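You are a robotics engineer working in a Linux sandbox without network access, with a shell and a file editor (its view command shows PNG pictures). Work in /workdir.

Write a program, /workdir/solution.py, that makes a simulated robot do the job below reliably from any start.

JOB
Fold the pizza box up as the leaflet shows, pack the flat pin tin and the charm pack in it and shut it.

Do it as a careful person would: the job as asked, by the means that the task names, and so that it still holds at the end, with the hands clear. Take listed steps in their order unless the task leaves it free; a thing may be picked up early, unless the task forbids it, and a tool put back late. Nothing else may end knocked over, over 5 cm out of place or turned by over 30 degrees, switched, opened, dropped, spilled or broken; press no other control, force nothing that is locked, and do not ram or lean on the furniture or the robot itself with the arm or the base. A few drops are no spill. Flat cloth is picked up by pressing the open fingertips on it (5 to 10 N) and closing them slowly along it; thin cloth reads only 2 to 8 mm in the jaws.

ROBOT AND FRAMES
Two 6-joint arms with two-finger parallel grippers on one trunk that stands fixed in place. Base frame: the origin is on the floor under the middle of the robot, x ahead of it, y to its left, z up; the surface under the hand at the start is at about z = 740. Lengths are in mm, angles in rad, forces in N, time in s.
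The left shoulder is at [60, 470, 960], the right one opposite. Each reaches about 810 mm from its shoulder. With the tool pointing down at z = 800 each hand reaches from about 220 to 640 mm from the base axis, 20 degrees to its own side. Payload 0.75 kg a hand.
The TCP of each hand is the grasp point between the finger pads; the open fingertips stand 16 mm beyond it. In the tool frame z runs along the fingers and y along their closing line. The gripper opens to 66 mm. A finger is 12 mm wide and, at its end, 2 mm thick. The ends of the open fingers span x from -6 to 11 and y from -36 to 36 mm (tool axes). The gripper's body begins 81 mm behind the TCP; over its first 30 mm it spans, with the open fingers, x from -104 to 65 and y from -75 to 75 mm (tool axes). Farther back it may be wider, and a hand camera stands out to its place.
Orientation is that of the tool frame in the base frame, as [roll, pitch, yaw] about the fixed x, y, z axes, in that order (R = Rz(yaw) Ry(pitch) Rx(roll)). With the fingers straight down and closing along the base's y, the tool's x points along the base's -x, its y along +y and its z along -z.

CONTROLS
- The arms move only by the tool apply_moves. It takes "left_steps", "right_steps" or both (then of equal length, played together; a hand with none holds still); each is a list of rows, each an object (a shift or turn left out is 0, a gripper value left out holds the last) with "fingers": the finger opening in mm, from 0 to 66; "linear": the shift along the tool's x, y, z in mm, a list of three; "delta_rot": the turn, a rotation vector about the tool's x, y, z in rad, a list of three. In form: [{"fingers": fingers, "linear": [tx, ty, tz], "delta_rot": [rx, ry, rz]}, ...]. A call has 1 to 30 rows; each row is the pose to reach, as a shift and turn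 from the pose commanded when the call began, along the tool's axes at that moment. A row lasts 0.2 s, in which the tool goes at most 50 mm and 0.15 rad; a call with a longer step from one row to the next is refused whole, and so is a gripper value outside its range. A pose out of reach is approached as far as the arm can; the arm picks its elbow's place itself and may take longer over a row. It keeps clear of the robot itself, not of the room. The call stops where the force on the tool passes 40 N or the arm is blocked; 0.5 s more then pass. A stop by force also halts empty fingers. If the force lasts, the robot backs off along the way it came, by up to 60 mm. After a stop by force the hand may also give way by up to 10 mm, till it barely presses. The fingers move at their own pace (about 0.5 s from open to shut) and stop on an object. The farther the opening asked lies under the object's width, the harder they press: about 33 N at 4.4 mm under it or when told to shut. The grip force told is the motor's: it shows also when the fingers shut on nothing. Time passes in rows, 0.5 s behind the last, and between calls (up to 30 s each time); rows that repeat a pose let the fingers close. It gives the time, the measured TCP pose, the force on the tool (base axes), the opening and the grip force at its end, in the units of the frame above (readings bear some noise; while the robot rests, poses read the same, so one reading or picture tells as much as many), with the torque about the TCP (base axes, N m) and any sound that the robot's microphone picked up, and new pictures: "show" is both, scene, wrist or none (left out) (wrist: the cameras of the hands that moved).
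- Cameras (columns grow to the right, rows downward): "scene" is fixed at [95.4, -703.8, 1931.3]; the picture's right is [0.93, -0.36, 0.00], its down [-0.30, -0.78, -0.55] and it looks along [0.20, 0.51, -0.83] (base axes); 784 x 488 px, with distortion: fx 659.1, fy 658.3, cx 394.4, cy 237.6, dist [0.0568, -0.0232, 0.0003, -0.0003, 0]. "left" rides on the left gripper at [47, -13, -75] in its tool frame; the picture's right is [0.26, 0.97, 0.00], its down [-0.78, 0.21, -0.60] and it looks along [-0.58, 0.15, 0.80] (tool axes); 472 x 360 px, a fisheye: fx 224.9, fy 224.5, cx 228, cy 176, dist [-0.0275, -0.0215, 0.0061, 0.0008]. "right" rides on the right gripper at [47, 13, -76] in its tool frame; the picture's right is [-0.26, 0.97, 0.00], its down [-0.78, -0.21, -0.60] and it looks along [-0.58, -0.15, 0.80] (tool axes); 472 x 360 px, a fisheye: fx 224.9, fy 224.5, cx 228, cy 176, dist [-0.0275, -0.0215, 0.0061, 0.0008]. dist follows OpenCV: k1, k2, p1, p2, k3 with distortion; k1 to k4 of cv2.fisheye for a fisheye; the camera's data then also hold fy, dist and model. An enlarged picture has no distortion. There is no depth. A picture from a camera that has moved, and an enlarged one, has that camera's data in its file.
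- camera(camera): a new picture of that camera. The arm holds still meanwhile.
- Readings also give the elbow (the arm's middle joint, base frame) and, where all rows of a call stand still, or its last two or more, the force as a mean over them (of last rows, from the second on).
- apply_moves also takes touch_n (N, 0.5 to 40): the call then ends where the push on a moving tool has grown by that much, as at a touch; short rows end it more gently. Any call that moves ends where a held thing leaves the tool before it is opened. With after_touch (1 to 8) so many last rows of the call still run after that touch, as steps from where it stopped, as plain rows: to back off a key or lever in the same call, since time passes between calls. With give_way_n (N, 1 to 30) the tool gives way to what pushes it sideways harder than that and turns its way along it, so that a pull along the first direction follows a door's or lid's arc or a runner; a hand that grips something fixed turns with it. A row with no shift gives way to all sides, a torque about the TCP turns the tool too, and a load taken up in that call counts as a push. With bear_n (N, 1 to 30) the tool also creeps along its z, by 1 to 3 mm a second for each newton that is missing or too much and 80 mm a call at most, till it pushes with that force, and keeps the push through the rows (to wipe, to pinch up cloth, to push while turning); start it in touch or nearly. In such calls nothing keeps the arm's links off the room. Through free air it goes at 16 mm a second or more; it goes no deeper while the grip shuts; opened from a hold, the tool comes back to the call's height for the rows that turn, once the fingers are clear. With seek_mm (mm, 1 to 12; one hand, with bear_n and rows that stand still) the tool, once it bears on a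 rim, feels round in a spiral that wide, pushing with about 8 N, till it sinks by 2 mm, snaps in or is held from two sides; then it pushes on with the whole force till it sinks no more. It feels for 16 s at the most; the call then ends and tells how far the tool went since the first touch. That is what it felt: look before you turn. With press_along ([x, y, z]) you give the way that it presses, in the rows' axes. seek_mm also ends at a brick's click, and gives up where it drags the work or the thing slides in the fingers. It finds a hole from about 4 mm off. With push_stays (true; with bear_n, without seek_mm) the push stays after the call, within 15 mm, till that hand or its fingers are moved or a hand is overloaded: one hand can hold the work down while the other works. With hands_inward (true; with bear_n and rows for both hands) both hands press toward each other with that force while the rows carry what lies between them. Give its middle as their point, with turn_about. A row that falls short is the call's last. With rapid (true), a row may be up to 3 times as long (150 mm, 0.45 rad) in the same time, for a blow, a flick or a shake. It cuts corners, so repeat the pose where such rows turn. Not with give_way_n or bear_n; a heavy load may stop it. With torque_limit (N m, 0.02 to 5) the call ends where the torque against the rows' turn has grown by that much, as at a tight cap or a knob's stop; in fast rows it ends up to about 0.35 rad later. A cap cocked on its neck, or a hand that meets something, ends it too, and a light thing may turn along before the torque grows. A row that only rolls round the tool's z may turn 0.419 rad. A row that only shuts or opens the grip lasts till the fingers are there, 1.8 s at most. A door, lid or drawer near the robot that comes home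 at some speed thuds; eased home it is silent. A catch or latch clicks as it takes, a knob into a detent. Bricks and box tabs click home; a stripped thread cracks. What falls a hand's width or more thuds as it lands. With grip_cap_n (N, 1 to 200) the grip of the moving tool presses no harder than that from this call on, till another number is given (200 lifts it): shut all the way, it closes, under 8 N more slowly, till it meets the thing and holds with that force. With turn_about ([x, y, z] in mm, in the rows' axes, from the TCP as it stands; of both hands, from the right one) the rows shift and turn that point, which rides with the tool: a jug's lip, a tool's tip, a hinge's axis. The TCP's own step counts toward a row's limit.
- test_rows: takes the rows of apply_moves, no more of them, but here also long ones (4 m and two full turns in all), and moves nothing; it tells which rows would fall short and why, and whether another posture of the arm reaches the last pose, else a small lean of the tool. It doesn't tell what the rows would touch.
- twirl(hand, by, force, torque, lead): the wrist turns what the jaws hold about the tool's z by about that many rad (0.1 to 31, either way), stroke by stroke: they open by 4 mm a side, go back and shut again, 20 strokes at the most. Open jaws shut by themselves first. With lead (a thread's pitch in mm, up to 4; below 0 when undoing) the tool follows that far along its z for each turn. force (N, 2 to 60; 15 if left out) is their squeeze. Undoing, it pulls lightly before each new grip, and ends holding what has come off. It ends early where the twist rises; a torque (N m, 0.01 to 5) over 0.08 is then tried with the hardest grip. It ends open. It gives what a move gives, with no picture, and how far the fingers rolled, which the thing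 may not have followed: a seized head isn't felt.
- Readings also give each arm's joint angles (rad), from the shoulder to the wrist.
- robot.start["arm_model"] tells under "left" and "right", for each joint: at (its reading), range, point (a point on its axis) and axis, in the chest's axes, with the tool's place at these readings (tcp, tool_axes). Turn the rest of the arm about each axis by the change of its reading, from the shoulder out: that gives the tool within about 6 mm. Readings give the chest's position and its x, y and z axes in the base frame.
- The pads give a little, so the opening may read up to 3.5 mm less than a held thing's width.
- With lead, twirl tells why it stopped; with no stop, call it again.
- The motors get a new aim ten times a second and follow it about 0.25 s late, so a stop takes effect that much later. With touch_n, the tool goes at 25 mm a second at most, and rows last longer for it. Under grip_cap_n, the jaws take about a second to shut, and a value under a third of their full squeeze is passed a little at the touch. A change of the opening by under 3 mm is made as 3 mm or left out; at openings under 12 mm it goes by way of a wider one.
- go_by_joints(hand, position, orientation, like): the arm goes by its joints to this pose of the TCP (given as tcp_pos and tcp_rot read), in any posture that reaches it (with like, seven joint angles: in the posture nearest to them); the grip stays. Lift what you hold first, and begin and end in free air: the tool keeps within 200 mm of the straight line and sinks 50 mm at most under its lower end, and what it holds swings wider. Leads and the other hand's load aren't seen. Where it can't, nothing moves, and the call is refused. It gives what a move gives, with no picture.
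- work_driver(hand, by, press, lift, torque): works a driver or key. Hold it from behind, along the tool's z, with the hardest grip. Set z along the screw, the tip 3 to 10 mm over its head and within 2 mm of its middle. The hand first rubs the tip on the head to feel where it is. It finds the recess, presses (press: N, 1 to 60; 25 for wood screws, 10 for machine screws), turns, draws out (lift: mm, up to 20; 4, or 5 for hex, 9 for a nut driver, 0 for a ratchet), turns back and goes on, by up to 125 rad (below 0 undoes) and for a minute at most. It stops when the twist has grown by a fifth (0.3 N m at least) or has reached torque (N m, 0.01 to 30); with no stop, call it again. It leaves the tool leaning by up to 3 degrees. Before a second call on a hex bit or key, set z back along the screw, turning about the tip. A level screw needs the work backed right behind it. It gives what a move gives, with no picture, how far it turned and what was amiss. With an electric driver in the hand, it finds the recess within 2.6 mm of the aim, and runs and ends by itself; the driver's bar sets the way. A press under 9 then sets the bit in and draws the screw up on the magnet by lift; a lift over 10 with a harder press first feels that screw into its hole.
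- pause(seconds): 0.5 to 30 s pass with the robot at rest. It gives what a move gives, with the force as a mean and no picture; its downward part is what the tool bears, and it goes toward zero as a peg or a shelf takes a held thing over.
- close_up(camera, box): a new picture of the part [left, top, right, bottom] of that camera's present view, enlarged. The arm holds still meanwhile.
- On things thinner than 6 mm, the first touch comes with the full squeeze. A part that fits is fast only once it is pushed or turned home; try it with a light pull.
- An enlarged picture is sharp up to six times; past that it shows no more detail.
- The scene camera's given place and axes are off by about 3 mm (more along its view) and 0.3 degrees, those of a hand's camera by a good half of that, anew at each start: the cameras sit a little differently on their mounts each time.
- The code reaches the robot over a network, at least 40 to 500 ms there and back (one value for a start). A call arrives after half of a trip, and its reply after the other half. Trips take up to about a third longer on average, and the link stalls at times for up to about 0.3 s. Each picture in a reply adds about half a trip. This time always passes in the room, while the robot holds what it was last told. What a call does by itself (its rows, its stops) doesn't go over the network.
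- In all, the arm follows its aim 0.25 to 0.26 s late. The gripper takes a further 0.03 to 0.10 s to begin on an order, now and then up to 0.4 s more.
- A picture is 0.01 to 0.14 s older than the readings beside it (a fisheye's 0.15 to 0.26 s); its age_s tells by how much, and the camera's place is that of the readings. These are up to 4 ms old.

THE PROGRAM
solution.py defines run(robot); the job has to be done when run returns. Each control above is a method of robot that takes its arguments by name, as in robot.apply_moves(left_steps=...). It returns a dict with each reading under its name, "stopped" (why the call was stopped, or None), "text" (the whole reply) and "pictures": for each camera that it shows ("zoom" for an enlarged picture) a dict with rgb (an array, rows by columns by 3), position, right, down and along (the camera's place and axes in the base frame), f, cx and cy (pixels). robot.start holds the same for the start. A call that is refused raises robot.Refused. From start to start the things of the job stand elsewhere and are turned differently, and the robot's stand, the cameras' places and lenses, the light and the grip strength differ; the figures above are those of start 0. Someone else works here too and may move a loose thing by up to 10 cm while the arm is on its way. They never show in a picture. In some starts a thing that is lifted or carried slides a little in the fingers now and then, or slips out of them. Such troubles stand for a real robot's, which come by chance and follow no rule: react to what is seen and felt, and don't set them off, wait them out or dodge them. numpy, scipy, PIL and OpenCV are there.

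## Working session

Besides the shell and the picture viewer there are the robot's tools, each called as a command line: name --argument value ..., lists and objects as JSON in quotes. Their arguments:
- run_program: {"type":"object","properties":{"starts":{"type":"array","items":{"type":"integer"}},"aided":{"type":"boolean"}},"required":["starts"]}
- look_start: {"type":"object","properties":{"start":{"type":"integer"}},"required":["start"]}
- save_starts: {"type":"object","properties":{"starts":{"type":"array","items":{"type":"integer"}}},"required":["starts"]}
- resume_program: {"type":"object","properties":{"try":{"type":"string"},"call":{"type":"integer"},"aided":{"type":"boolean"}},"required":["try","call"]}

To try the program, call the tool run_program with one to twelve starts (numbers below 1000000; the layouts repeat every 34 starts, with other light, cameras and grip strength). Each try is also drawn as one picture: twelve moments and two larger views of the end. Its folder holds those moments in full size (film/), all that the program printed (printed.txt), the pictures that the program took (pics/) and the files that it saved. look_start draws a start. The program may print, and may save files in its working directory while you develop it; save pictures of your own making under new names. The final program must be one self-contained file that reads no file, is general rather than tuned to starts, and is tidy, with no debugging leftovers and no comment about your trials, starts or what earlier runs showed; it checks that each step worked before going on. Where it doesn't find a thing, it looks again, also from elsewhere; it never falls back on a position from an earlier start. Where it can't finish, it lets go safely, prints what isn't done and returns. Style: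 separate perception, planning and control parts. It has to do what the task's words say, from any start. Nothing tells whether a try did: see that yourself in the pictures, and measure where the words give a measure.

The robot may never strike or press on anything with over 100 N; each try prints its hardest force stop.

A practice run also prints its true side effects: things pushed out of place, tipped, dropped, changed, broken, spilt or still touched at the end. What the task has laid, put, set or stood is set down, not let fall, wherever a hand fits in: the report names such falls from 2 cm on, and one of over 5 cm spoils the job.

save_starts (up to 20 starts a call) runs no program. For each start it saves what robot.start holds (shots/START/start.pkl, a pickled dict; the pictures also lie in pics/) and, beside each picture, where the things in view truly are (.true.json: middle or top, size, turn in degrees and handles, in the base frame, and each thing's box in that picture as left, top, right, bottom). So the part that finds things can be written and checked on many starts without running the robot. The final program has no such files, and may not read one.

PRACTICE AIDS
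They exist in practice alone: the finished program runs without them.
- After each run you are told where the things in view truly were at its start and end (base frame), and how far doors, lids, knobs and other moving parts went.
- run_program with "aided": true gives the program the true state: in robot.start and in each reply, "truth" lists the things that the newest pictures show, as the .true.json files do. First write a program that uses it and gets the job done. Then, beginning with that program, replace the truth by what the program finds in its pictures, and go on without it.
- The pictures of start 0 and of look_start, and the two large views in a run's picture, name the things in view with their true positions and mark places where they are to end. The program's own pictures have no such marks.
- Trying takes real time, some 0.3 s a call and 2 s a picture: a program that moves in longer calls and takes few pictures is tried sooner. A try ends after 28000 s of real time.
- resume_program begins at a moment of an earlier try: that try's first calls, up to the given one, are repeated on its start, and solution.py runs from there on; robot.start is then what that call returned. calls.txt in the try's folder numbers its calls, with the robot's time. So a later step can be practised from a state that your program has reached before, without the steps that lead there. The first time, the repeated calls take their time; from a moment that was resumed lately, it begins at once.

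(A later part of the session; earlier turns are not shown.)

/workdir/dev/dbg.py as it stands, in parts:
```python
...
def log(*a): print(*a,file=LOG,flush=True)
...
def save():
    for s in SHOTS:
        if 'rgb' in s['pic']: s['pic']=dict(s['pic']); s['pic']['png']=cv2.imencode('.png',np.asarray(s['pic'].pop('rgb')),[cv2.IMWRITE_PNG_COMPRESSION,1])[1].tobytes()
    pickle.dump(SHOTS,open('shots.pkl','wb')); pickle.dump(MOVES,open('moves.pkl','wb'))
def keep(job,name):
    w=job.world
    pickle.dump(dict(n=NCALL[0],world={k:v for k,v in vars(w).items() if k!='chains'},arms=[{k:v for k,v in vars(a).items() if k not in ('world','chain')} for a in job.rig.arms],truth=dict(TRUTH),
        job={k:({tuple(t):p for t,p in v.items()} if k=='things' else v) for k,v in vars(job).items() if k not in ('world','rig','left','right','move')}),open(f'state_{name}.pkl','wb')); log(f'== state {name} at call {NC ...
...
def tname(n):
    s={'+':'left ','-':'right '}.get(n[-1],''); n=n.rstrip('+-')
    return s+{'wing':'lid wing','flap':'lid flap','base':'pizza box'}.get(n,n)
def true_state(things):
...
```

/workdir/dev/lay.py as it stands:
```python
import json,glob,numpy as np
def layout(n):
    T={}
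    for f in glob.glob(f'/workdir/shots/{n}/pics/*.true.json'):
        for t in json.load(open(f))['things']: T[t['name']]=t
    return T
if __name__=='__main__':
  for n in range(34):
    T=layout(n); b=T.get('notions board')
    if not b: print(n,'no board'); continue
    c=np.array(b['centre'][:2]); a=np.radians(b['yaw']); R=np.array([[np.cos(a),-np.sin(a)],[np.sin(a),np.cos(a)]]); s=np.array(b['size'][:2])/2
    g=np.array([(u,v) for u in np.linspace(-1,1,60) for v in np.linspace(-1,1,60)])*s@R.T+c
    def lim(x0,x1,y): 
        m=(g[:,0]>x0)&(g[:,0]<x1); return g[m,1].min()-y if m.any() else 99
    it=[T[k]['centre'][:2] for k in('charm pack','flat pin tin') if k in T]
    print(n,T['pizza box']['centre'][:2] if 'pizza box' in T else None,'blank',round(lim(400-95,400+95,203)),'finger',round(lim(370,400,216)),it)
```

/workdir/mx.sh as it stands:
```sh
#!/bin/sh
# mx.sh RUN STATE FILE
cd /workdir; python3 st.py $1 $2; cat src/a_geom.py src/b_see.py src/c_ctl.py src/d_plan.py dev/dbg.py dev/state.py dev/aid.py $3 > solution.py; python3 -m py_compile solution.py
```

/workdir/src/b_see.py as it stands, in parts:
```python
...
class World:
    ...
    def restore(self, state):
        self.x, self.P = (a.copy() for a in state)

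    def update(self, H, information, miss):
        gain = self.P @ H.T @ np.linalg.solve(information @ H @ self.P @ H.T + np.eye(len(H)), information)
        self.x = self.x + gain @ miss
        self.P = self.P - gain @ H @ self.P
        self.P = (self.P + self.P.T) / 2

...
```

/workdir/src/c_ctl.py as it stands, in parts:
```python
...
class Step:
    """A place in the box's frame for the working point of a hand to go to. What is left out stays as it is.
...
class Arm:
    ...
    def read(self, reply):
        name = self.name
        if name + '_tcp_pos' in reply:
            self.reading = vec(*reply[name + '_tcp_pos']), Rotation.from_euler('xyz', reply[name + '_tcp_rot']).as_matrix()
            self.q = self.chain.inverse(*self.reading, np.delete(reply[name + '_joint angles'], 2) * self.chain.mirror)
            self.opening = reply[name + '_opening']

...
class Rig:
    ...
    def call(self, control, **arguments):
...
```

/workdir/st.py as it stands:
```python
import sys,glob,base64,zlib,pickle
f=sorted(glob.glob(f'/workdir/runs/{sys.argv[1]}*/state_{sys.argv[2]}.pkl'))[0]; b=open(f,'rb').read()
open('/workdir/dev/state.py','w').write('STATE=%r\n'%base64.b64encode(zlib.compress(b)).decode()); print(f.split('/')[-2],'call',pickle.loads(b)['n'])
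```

View /workdir/m0.png

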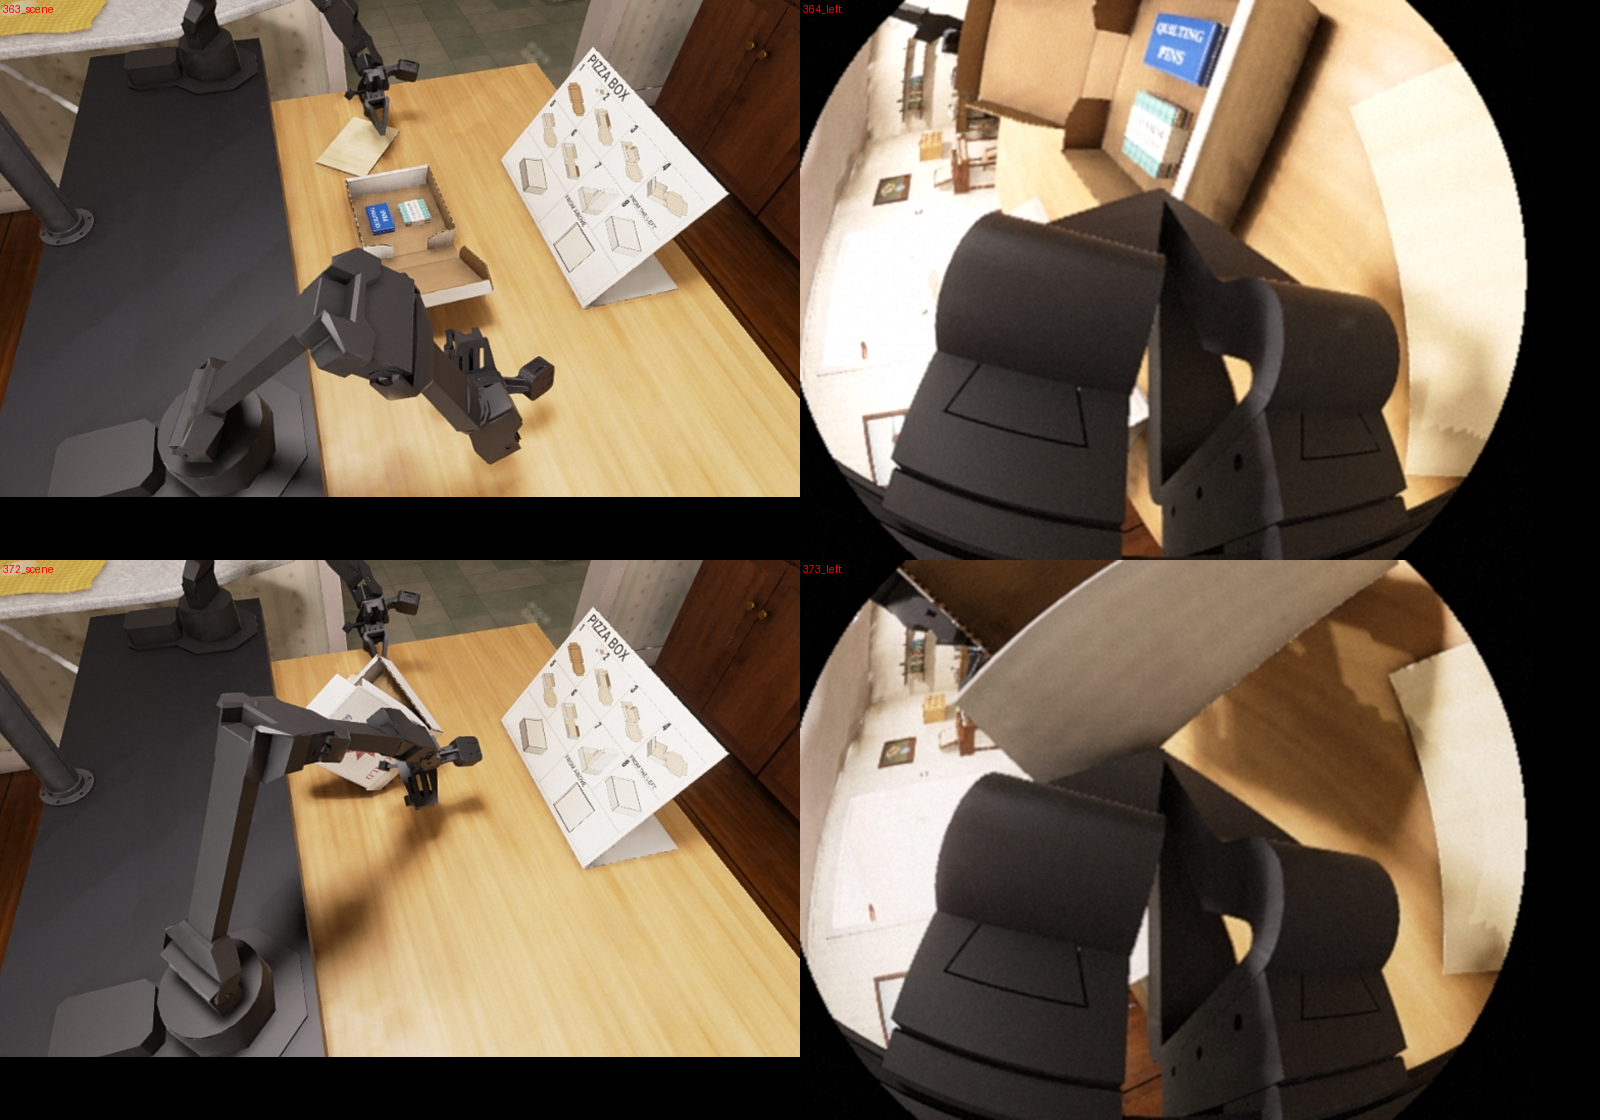

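```bash
cd /workdir && cat > dev/x24.py <<'E'
class Exp(Job):
    def peek(self):
        th={}
        for c in ('scene','left','right'):
            r=self.rig.call('camera',camera=c); th.update({x['name'].replace('pizza box ',''):x for x in r['truth']})
        p,a=true_state(th); log('     ',p*(1,1,57.3),[(k,a[k]) for k in ('back wall','lid','wing-','wing+','back ear-','back ear+','side-','side+','flap') if tname(k) in th])
    def lower_lid(self):
        pl=self.rig.play; self.peek()
        def play(plans,**kw):
            if len(plans)==2 and len(plans[self.right])>10:
                st=plans[self.right]
                pl({self.right:st[:8],self.left:[Step(push=-2*Y)]}); self.peek()
                pl({self.right:st[8:11],self.left:[Step(push=-5*Y)]}); self.peek()
                for s in st[11:]: pl({self.right:[s]}); self.peek()
                raise Unfinished
            pl(plans,**kw)
        self.rig.play=play
        super().lower_lid()
    def recover(self): raise Unfinished
def run(robot):
    job=restore(robot,Exp)
    try:
        for n in ('shut',): log('=====',n); getattr(job,n)(); keep(job,n)
    except Exception: log(traceback.format_exc()[-50:]); save()
E
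./mx.sh 095_start18 pack_things dev/x24.py; tail -5 runs/095_start18/calls.txt; sed -n 334,342p runs/095_start18/calls.txt
```

```text
095_start18 call 336
377 745.1 s apply_moves
378 745.2 s camera
379 745.3 s camera
380 748.5 s camera
381 748.6 s camera
334 659.8 s camera
335 660.1 s camera
336 660.2 s camera
337 665.4 s apply_moves
338 665.5 s camera
339 665.6 s camera
340 668.5 s apply_moves
341 670.2 s apply_moves
342 674.4 s apply_moves
```

resume_program --try "095_start18" --call 336 --aided true

```text
start 18: the program ran to its end; ended at 683 s after 29 calls; force stops 1, the hardest at 40 N; side effects: swap box front is still touched; swap box back is still touched; swap box lid is still touched; picture: runs/096_start18/film.png
truly, at the start (base frame, mm): pizza box middle [390.0, -140.0, 741.0], turned 180.0 degrees; flat pin tin middle [393.0, 244.0, 756.0], turned 137.0 degrees; pizza box inside top [390.0, -142.0, 743.0], turned 180.0 degrees; charm pack middle [334.0, 171.0, 756.0], turned 146.0 degrees; pizza box inner wall middle [390.0, 36.0, 741.0], turned to 0.0 degrees (shut 90.0, open 0.0); notions board middle [364.0, 207.0, 744.0], turned 141.0 degrees; pizza box wall top middle [390.0, 9.0, 741.0], turned to -0.0 degrees (shut 90.0, open 0.0); pizza box right side middle [274.0, -140.0, 741.0], turned to 0.0 degrees (shut 90.0, open 0.0); pizza box front wall middle [390.0, -19.0, 741.0], turned to -0.0 degrees (shut 90.0, open 0.0); pizza box right front ear middle [274.0, -18.0, 741.0], turned to -0.0 degrees (shut 90.0, open 0.0); pizza box right back ear middle [274.0, -261.0, 741.0], turned to 0.0 degrees (shut 90.0, open 0.0); pizza box back wall middle [390.0, -262.0, 741.0], turned to -0.0 degrees (shut 90.0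, open 0.0); pizza box left front ear middle [506.0, -18.0, 741.0], turned to -0.0 degrees (shut 90.0, open 0.0); pizza box left side middle [506.0, -140.0, 741.0], turned to 0.0 degrees (shut 90.0, open 0.0); pizza box left back ear middle [506.0, -261.0, 741.0], turned to 0.0 degrees (shut 90.0, open 0.0); pizza box right lid wing middle [284.0, -381.0, 741.0], turned to 0.0 degrees (shut 90.0, open 0.0)
truly, at the end (base frame, mm): pizza box middle [401.0, -47.0, 741.0], turned -180.0 degrees; flat pin tin middle [361.0, -45.0, 751.0], turned 91.0 degrees; pizza box inside top [401.0, -49.0, 743.0], turned -180.0 degrees; charm pack middle [435.0, -46.0, 751.0], turned 92.0 degrees; pizza box wall top middle [400.0, 45.0, 791.0], turned to 89.3 degrees (shut 90.0, open 0.0); pizza box front wall middle [400.0, 49.0, 766.0], turned to 90.4 degrees (shut 90.0, open 0.0); pizza box back wall middle [402.0, -144.0, 766.0], turned to 90.5 degrees (shut 90.0, open 0.0); pizza box left back ear middle [466.0, -140.0, 766.0], turned to 90.0 degrees (shut 90.0, open 0.0); pizza box right back ear middle [337.0, -141.0, 766.0], turned to 90.0 degrees (shut 90.0, open 0.0); pizza box lid middle [401.0, -87.0, 862.0], turned to 37.8 degrees (shut 90.0, open 0.0); pizza box left lid wing middle [487.0, -69.0, 853.0], turned to 94.1 degrees (shut 90.0, open 0.0); pizza box right lid wing middle [314.0, -70.0, 853.0], turned to 90.1 degrees (shut 90.0, open 0.0); pizza box left side middle [493.0, -47.0, 766.0], turned to 89.2 degrees (shut 90.0, open 0.0); pizza box right side middle [309.0, -48.0, 766.0], turned to 89.2 degrees (shut 90.0, open 0.0); notions board middle [365.0, 207.0, 744.0], turned 141.0 degrees; pizza box lid flap middle [401.0, -10.0, 933.0], turned to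 54.8 degrees (shut 90.0, open 0.0)
truly, parts that move: pizza box inner wall turns from 90 (shut) to 0 (open) degrees: 0 at the start, 0 to 110.9 on the way, 89.8 at the end; pizza box wall top turns from 90 (shut) to 0 (open) degrees: -0 at the start, -0 to 93.7 on the way, 89.3 at the end; pizza box right side turns from 90 (shut) to 0 (open) degrees: 0 at the start, 0 to 144.7 on the way, 89.2 at the end; pizza box front wall turns from 90 (shut) to 0 (open) degrees: -0 at the start, -0 to 90.5 on the way, 90.4 at the end; pizza box right front ear turns from 90 (shut) to 0 (open) degrees: -0 at the start, -16.9 to 159.5 on the way, 89.6 at the end; pizza box right back ear turns from 90 (shut) to 0 (open) degrees: 0 at the start, -17 to 159.3 on the way, 90 at the end; pizza box back wall turns from 90 (shut) to 0 (open) degrees: -0 at the start, -0.5 to 90.5 on the way, 90.5 at the end; pizza box left front ear turns from 90 (shut) to 0 (open) degrees: -0 at the start, -19.2 to 164.8 on the way, 89.6 at the end
```

```bash
cd /workdir && cat runs/096*/log.txt | cut -c1-220; ls runs/096*/pics | grep png | tr '\n' ' '
```

```text
===== shut
      [400.6 -46.2   0.3] [('back wall', 19.8), ('lid', 13.7), ('wing-', 90.1), ('wing+', 94.1), ('back ear-', 83.4), ('back ear+', 84.8), ('side-', 89.1), ('side+', 89.2), ('flap', 53.9)]
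#340 l go [  0. 150. 108.] err [ 0.9 -0.5  1.9] F [ 8. -6. -7.] o 0.0
  #342 S0 lower_lid l n294 q0.81 T [401. -46.] 0.3 E [ 0.4  2.3 -0.5] side-=89(+1) side+=89(+0) front ear-=90(+0) front ear+=90(+0) back ear-=83(+1) back ear+=85(+2) front wall=89(-0) wall top=89(+1) inner wall=90(+0) ba
#343 l lower_lid [  0. 100.  38.] err [ 2.1 -0.9  0.1] F [-8.  7.  6.] o 0.0
#344 r go [   0. -385.   40.] err [ 0.9  0.  -0.6] F [-8.  2.  6.] o 0.0
#345 r lower_lid [   0. -171.   34.] err [ 1.  -0.4  0.6] F [-7. -2.  6.] o 0.0
#346 r lower_lid [   0. -142.   42.] err [0.1 1.6 1.1] F [-8. -5.  6.] o 35.9
#346 l lower_lid [  0. 100.  38.] err [ 1.1 -2.3 -0.7] F [-6.  7.  4.] o 0.0
      [400.5 -47.3   0.4] [('back wall', 57.2), ('lid', 33.9), ('wing-', 90.1), ('wing+', 94.1), ('back ear-', 87.0), ('back ear+', 87.0), ('side-', 89.1), ('side+', 89.2)]
#350 r lower_lid [   0. -123.   35.] err [-0.1  2.4  2. ] F [-8. -6.  7.] o 49.9
#350 l lower_lid [  0. 100.  38.] err [ 2.3 -2.6 -0.1] F [-7.  8.  6.] o 0.0
      [400.6 -47.6   0.4] [('back wall', 72.7), ('lid', 40.3), ('wing-', 90.1), ('wing+', 94.1), ('back ear-', 88.3), ('back ear+', 88.3), ('side-', 89.1), ('side+', 89.2), ('flap', 54.8)]
#354 r lower_lid [   0. -115.   35.] err [-0.1  3.   1.4] F [-1. -2. -8.] o 49.7
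      [400.3 -47.6   0.3] [('back wall', 78.9), ('lid', 41.4), ('wing-', 90.1), ('wing+', 94.1), ('back ear-', 88.7), ('back ear+', 88.8), ('side-', 89.1), ('side+', 89.2), ('flap', 54.8)]
#358 r lower_lid [   0. -107.   34.] err [0.  3.3 2.3] F [-3. -4. -8.] o 49.7
      [400.4 -47.9   0.4] [('back wall', 84.7), ('lid', 41.3), ('wing-', 90.1), ('wing+', 94.1), ('back ear-', 89.2), ('back ear+', 89.2), ('side-', 89.1), ('side+', 89.2), ('flap', 54.8)]
#362 r lower_lid [   0. -100.   32.] err [1.3 1.3 2.8] F [-3. -8. -6.] o 50.1
      [401.  -47.2   0.4] [('back wall', 90.5), ('lid', 37.8), ('wing-', 90.1), ('wing+', 94.1), ('back ear-', 90.0), ('back ear+', 90.0), ('side-', 89.1), ('side+', 89.2), ('flap', 54.8)]
n play
    raise Unfinished
<run_path>.Unfinished

381_left.png 382_scene.png 383_left.png 384_right.png 386_scene.png 387_left.png 392_scene.png 393_left.png 394_right.png 396_scene.png 397_left.png 398_right.png 400_scene.png 401_left.png 402_right.png 404_scene.png 405_left.png 406_right.png 408_scene.png 409_left.png 410_right.png 
```

```bash
cd /workdir && python3 - <<'E'
s=open('dev/x24.py').read()
a=s.index('    def lower_lid'); b=s.index('    def recover')
s=s[:a]+'''    def lower_lid(self):
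        pl=self.rig.play; n=[0]
        def play(plans,**kw):
            pl(plans,**kw)
            if len(plans)==2 or n[0]:
                self.peek(); n[0]+=1
                if n[0]==3: raise Unfinished
        self.rig.play=play
        super().lower_lid()
'''+s[b:]
open('dev/x24.py','w').write(s)
E
./mx.sh 095_start18 pack_things dev/x24.py
```

```text
095_start18 call 336
```

resume_program --try "095_start18" --call 336 --aided true

```text
start 18: the program ran to its end; ended at 685 s after 18 calls; force stops 0; side effects: swap box front is still touched; swap box back is still touched; swap box lid is still touched; picture: runs/097_start18/film.png
truly, at the start (base frame, mm): pizza box middle [390.0, -140.0, 741.0], turned 180.0 degrees; flat pin tin middle [393.0, 244.0, 756.0], turned 137.0 degrees; pizza box inside top [390.0, -142.0, 743.0], turned 180.0 degrees; charm pack middle [334.0, 171.0, 756.0], turned 146.0 degrees; pizza box inner wall middle [390.0, 36.0, 741.0], turned to 0.0 degrees (shut 90.0, open 0.0); notions board middle [364.0, 207.0, 744.0], turned 141.0 degrees; pizza box wall top middle [390.0, 9.0, 741.0], turned to -0.0 degrees (shut 90.0, open 0.0); pizza box right side middle [274.0, -140.0, 741.0], turned to 0.0 degrees (shut 90.0, open 0.0); pizza box front wall middle [390.0, -19.0, 741.0], turned to -0.0 degrees (shut 90.0, open 0.0); pizza box right front ear middle [274.0, -18.0, 741.0], turned to -0.0 degrees (shut 90.0, open 0.0); pizza box right back ear middle [274.0, -261.0, 741.0], turned to 0.0 degrees (shut 90.0, open 0.0); pizza box back wall middle [390.0, -262.0, 741.0], turned to -0.0 degrees (shut 90.0, open 0.0); pizza box left front ear middle [506.0, -18.0, 741.0], turned to -0.0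 degrees (shut 90.0, open 0.0); pizza box left side middle [506.0, -140.0, 741.0], turned to 0.0 degrees (shut 90.0, open 0.0); pizza box left back ear middle [506.0, -261.0, 741.0], turned to 0.0 degrees (shut 90.0, open 0.0); pizza box right lid wing middle [284.0, -381.0, 741.0], turned to 0.0 degrees (shut 90.0, open 0.0)
truly, at the end (base frame, mm): pizza box middle [400.0, -47.0, 741.0], turned -179.0 degrees; flat pin tin middle [360.0, -44.0, 751.0], turned 92.0 degrees; pizza box inside top [400.0, -48.0, 743.0], turned -179.0 degrees; charm pack middle [434.0, -44.0, 751.0], turned 93.0 degrees; pizza box wall top middle [398.0, 46.0, 791.0], turned to 89.2 degrees (shut 90.0, open 0.0); pizza box front wall middle [398.0, 50.0, 766.0], turned to 90.5 degrees (shut 90.0, open 0.0); pizza box back wall middle [402.0, -143.0, 766.0], turned to 90.5 degrees (shut 90.0, open 0.0); pizza box left back ear middle [466.0, -139.0, 766.0], turned to 90.0 degrees (shut 90.0, open 0.0); pizza box lid middle [400.0, -59.0, 828.0], turned to 65.1 degrees (shut 90.0, open 0.0); pizza box lid flap middle [398.0, 41.0, 856.0], turned to 54.6 degrees (shut 90.0, open 0.0); pizza box right back ear middle [337.0, -141.0, 766.0], turned to 90.0 degrees (shut 90.0, open 0.0); pizza box left lid wing middle [486.0, -47.0, 812.0], turned to 94.1 degrees (shut 90.0, open 0.0); pizza box right lid wing middle [313.0, -50.0, 812.0], turned to 90.1 degrees (shut 90.0, open 0.0); pizza box left side middle [492.0, -45.0, 766.0], turned to 89.2 degrees (shut 90.0, open 0.0); pizza box right side middle [308.0, -48.0, 766.0], turned to 89.2 degrees (shut 90.0, open 0.0); notions board middle [365.0, 207.0, 744.0], turned 141.0 degrees
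truly, parts that move: pizza box inner wall turns from 90 (shut) to 0 (open) degrees: 0 at the start, 0 to 89.9 on the way, 89.9 at the end; pizza box wall top turns from 90 (shut) to 0 (open) degrees: -0 at the start, -0 to 89.4 on the way, 89.2 at the end; pizza box right side turns from 90 (shut) to 0 (open) degrees: 0 at the start, 0 to 89.2 on the way, 89.2 at the end; pizza box front wall turns from 90 (shut) to 0 (open) degrees: -0 at the start, -0 to 90.5 on the way, 90.5 at the end; pizza box right front ear turns from 90 (shut) to 0 (open) degrees: -0 at the start, -0 to -0 on the way, -0 at the end; pizza box right back ear turns from 90 (shut) to 0 (open) degrees: 0 at the start, 0 to 90 on the way, 90 at the end; pizza box back wall turns from 90 (shut) to 0 (open) degrees: -0 at the start, -0 to 90.5 on the way, 90.5 at the end; pizza box left front ear turns from 90 (shut) to 0 (open) degrees: -0 at the start, -0 to -0 on the way, -0 at the end
```

```bash
cd /workdir && cat runs/097*/log.txt | cut -c1-220; ls runs/097*/pics | grep png | tr '\n' ' '
```

```text
===== shut
#337 l go [  0. 150. 108.] err [ 0.7 -0.6  1.9] F [ 6. -4. -7.] o 0.0
  #339 S0 lower_lid l n301 q0.82 T [401. -46.] 0.3 E [ 0.4  2.3 -0.5] side-=89(+1) side+=89(+0) front ear-=90(+0) front ear+=90(+0) back ear-=83(+1) back ear+=85(+2) front wall=89(-0) wall top=89(+1) inner wall=90(+0) ba
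#340 l lower_lid [  0. 100.  38.] err [ 1.9 -0.6  0.1] F [-8.  7.  5.] o 0.0
#341 r go [   0. -385.   40.] err [ 1.  -0.1 -0.3] F [-8.  4.  6.] o 0.0
#342 r lower_lid [   0. -171.   34.] err [1.5 0.5 0.8] F [-6. -1.  6.] o 0.0
#343 r lower_lid [   0. -100.   32.] err [1.  1.3 2.5] F [-3. -7. -6.] o 50.1
#343 l lower_lid [  0. 100.  38.] err [ 1.9 -3.  -0. ] F [-7.  9.  5.] o 0.0
      [399.4 -47.3   1.4] [('back wall', 90.5), ('lid', 37.9), ('wing-', 90.1), ('wing+', 94.1), ('back ear-', 90.0), ('back ear+', 90.0), ('side-', 89.1), ('side+', 89.2), ('flap', 54.6)]
#347 r lower_lid [  0. -98.  35.] err [ 0.7  0.  -1.5] F [ 2. -6. -8.] o 66.0
      [399.9 -46.3   1.1] [('back wall', 90.5), ('lid', 53.2), ('wing-', 90.1), ('wing+', 94.1), ('back ear-', 90.0), ('back ear+', 90.0), ('side-', 89.2), ('side+', 89.2), ('flap', 54.6)]
#351 r lower_lid [  0. -98.  33.] err [ 0.3  0.2 -1. ] F [-1. -7. -7.] o 66.0
      [399.9 -46.2   1. ] [('back wall', 90.5), ('lid', 65.1), ('wing-', 90.1), ('wing+', 94.1), ('back ear-', 90.0), ('back ear+', 90.0), ('side-', 89.2), ('side+', 89.2), ('flap', 54.6)]
           ^^^^^^^^^^^^^^^^
<run_path>.Unfinished

382_left.png 384_scene.png 385_left.png 390_scene.png 391_left.png 392_right.png 394_scene.png 395_left.png 396_right.png 398_scene.png 399_left.png 400_right.png 
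```

```bash
cd /workdir && grep -h "S[0-9]* lower_lid\|S[0-9]* tuck_flap" runs/09[345]*/log.txt | cut -c1-150; grep -n "GOOD\|CHANCE" src/b_see.py; cat dev/dry.py | head -60
```

```text
  #331 S0 lower_lid l n330 q0.83 T [403. -44.] -0.4 E [ 0.8  0.3 -0.1] side-=90(+0) side+=90(-0) front ear-=90(+0) front ear+=90(+0) back ear-=85(-0) 
  #340 S1 lower_lid l n199 q0.64 T [401. -43.] -0.8 E [ 0.8 -0.3 -0.1] back ear-=90(-5) back ear+=90(-4) back wall=90(-1) lid=69(-0)
  #358 S3 tuck_flap l n265 q0.88 h1.00 T [402. -41.] -1.1 E [0.1 1.4 0.3] back wall=88(+2) lid=94(-2) flap=86(+2)
  #310 S66 lower_lid l n318 q0.75 T [405. -47.] -1.0 E [ 1.1  1.2 -0.6] 
  #326 S69 lower_lid l n336 q0.72 T [409. -38.] -1.9 E [ 0.   2.1 -0.6] 
  #299 S64 lower_lid l n320 q0.83 T [406. -43.] 1.0 E [-0.3  1.  -0.6] 
  #308 S65 lower_lid l n178 q0.69 T [407. -41.] 1.5 E [-0.8 -0.5 -0.6] back ear-=90(-5) back wall=90(-0) lid=69(-0)
  #327 S67 tuck_flap l n268 q0.85 h0.95 T [406. -40.] 2.4 E [-0.2  1.5 -0.1] back wall=88(+2) lid=94(-1) flap=86(+1)
  #299 S64 lower_lid l n318 q0.72 T [403. -43.] 1.1 E [ 0.3  1.3 -0.8] 
  #308 S65 lower_lid l n199 q0.61 T [402. -39.] 1.3 E [-0.  -1.2 -0.6] back ear-=90(-6) back ear+=90(-4) back wall=90(-1) lid=68(+1)
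  #327 S67 tuck_flap l n266 q0.86 h1.00 T [401. -38.] 1.6 E [ 0.7  0.4 -0.4] back ear-=89(-5) back wall=88(+1) lid=93(-0) flap=86(+0)
  #323 S70 lower_lid l n325 q0.83 T [409. -44.] 0.5 E [-0.   2.7  0.4] flap=60(-5)
  #332 S71 lower_lid l n189 q0.78 T [409. -42.] 0.6 E [-1.7  0.6 -0.4] back ear-=90(-7) back ear+=90(-4) back wall=90(-1) lid=69(+1) flap=60(-5)
  #351 S73 tuck_flap l n274 q0.82 h1.00 T [408. -40.] 0.1 E [0.2 1.3 0.3] back ear-=89(-6) back wall=88(+1) lid=93(-1) flap=86(+0)
  #319 S69 lower_lid l n325 q0.77 T [402. -41.] 0.2 E [ 1.9  2.1 -0.5] 
  #336 S72 lower_lid l n329 q0.81 T [410. -32.] 0.3 E [ 1.4  1.7 -0.4] 
  #345 S73 lower_lid l n194 q0.48 T [419.  46.] -0.0 E [ -7.7 -76.   -0. ] back ear-=88(-1) back wall=68(+22) lid=54(+16)
  #339 S73 lower_lid l n293 q0.83 T [400. -46.] 0.4 E [ 0.6  2.7 -0.5] 
  #348 S74 lower_lid l n235 q0.19 T [355.  -1.] 9.4 E [ 46.3 -42.7  -9.6] back ear-=90(-5) back ear+=90(-3) back wall=90(-0) lid=25(+44)
  #367 S76 tuck_flap l n426 q0.16 h0.20 T [285.  51.] 9.0 E [116.2 -95.   -9.2] back ear-=86(-1) back ear+=86(+2) back wall=44(+6) lid=18(+36)
  #370 S77 tuck_flap l n531 q0.15 h0.19 T [285.  51.] 9.0 E [116.3 -95.1  -9.2] back wall=44(+6) lid=18(+36)
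  #373 S78 tuck_flap l n397 q0.14 h0.24 T [285.  51.] 9.0 E [116.3 -95.1  -9.2] back wall=44(+6) lid=18(+36)
  #361 S79 lower_lid l n329 q0.82 T [403. -44.] -0.6 E [-1.8  0.9 -0.1] 
  #370 S80 lower_lid l n185 q0.51 T [402. -38.] 1.6 E [-0.6 -4.8 -2.3] back ear-=89(-2) back wall=86(+4) lid=73(-3)
  #389 S82 tuck_flap l n265 q0.68 h0.55 T [403. -39.] 0.9 E [-3.3  1.7  0.3] lid=93(-2) flap=87(+1)
  #354 S77 lower_lid l n330 q0.85 T [406. -47.] -1.8 E [-0.7  0.3 -0. ] 
  #386 S84 lower_lid l n303 q0.86 T [408. -45.] -0.7 E [-1.8 -0.1 -0.2] 
  #412 S89 lower_lid l n305 q0.86 T [411. -41.] -1.3 E [-2.1 -0.8 -0.1] 
  #438 S94 lower_lid l n307 q0.85 T [411. -41.] -1.2 E [-2.2 -0.3 -0.3] 
  #304 S65 lower_lid l n320 q0.83 T [405. -45.] 1.9 E [-0.8  1.7 -0.7] 
  #313 S66 lower_lid l n188 q0.70 T [406. -44.] 1.5 E [-1.2  0.1 -0.5] back ear-=90(-5) back ear+=90(-2) back wall=90(-1) lid=70(-0)
  #332 S68 tuck_flap l n277 q0.85 h0.95 T [404. -44.] 1.5 E [-2.   1.5 -0.2] back wall=88(+3) lid=94(-2) flap=86(+1)
  #344 S74 lower_lid l n346 q0.84 T [402. -40.] -0.9 E [ 0.7  1.7 -0.2] 
  #353 S75 lower_lid l n192 q0.70 T [402. -39.] -1.2 E [ 0.2 -0.1 -0.1] back ear-=90(-4) back ear+=90(-2) back wall=90(-1) lid=69(-0)
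  #372 S77 tuck_flap l n266 q0.95 h0.99 T [402. -37.] -1.3 E [0.4 1.  0.4] back wall=87(+1) lid=93(-1) flap=87(-0)
206:    GOOD, CHANCE = .52, .38
294:        return all(self.share(crease) > self.GOOD for crease in ('base', *creases))
472:            if 0 < best.fit.share(crease) < Fit.GOOD:
import sys,os,pickle,json,glob; os.chdir('/tmp'); exec(open('/workdir/solution.py').read()); exec(open('/workdir/dev/lay.py').read().split("if __name__")[0])
class Fake:
    Refused=KeyError; start=pickle.load(open('/workdir/shots/22/start.pkl','rb'))
WORST={}
def fplay(self,plans,**kw):
    tag=next((f.function for f in inspect.stack(0)[1:] if f.function not in ('move','play','go','approach')),'')
    for a,steps in plans.items():
        for s in steps:
            q0=a.goal; rows=a.rows([s]); a.command=rows[-1][:2]; WORST['rows']=WORST.get('rows',0)+len(rows)
            c=a.chain.inverse(*a.command,a.goal)
            if a.goal[2]<.6 or (c<Chain.LOW+.03).any() or (c>Chain.HIGH-.015).any(): _print('  LIMIT',tag,a.name,a.aim()[0],a.goal.round(2).tolist())
            WORST[tag,a.name]=min(WORST.get((tag,a.name),9),a.goal[2])
        a.q=a.goal; a.opening=max(a.fingers,GRIP[0]); self.clicks+=1
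Rig.play=fplay; GRIP=[2.2]
Rig.insist=Rig.sync=lambda *a: None
class Dry(Job):
    def look(self,arm,expected=(),**k): self.world.set_folds(dict(expected),1); return SimpleNamespace(share=lambda *a:1,confirms=lambda *a:1,as_expected=1)
    def feel(self,*a): pass
    def find(self,*thing,from_here=True): pass
    def spot(self): return {}
    def pack(self,thing,x):
        GRIP[0]=thing.width; super().pack(thing,x); GRIP[0]=2.2; self.things[thing]=self.world.box()
    def recover(self): raise Unfinished('recover')
def things(n):
    T=layout(n); return {t:(vec(*T[t.name]['centre']),rot_z(rad(T[t.name]['yaw']))) for t in THINGS}
if __name__=='__main__':
    job=Dry(Fake()); job.world.set_box(vec(440,-40,0),(1,1)); job.things=things(4); job.park(job.left); job.park(job.right)
    for p in job.LOOKOUTS: job.look_out(job.left,*p)
    job.look_out(job.right,420,-420)
    for name in STAGES[1:-1]: getattr(job,name)()
    _print({k:round(float(v),2) for k,v in WORST.items() if v<.8 or k=='rows'})
    for n in range(34 if len(sys.argv)>1 else 0):
        try: job.things=things(n); job.pack_things()
        except (KeyError,Unfinished) as e: _print(n,repr(e))
```

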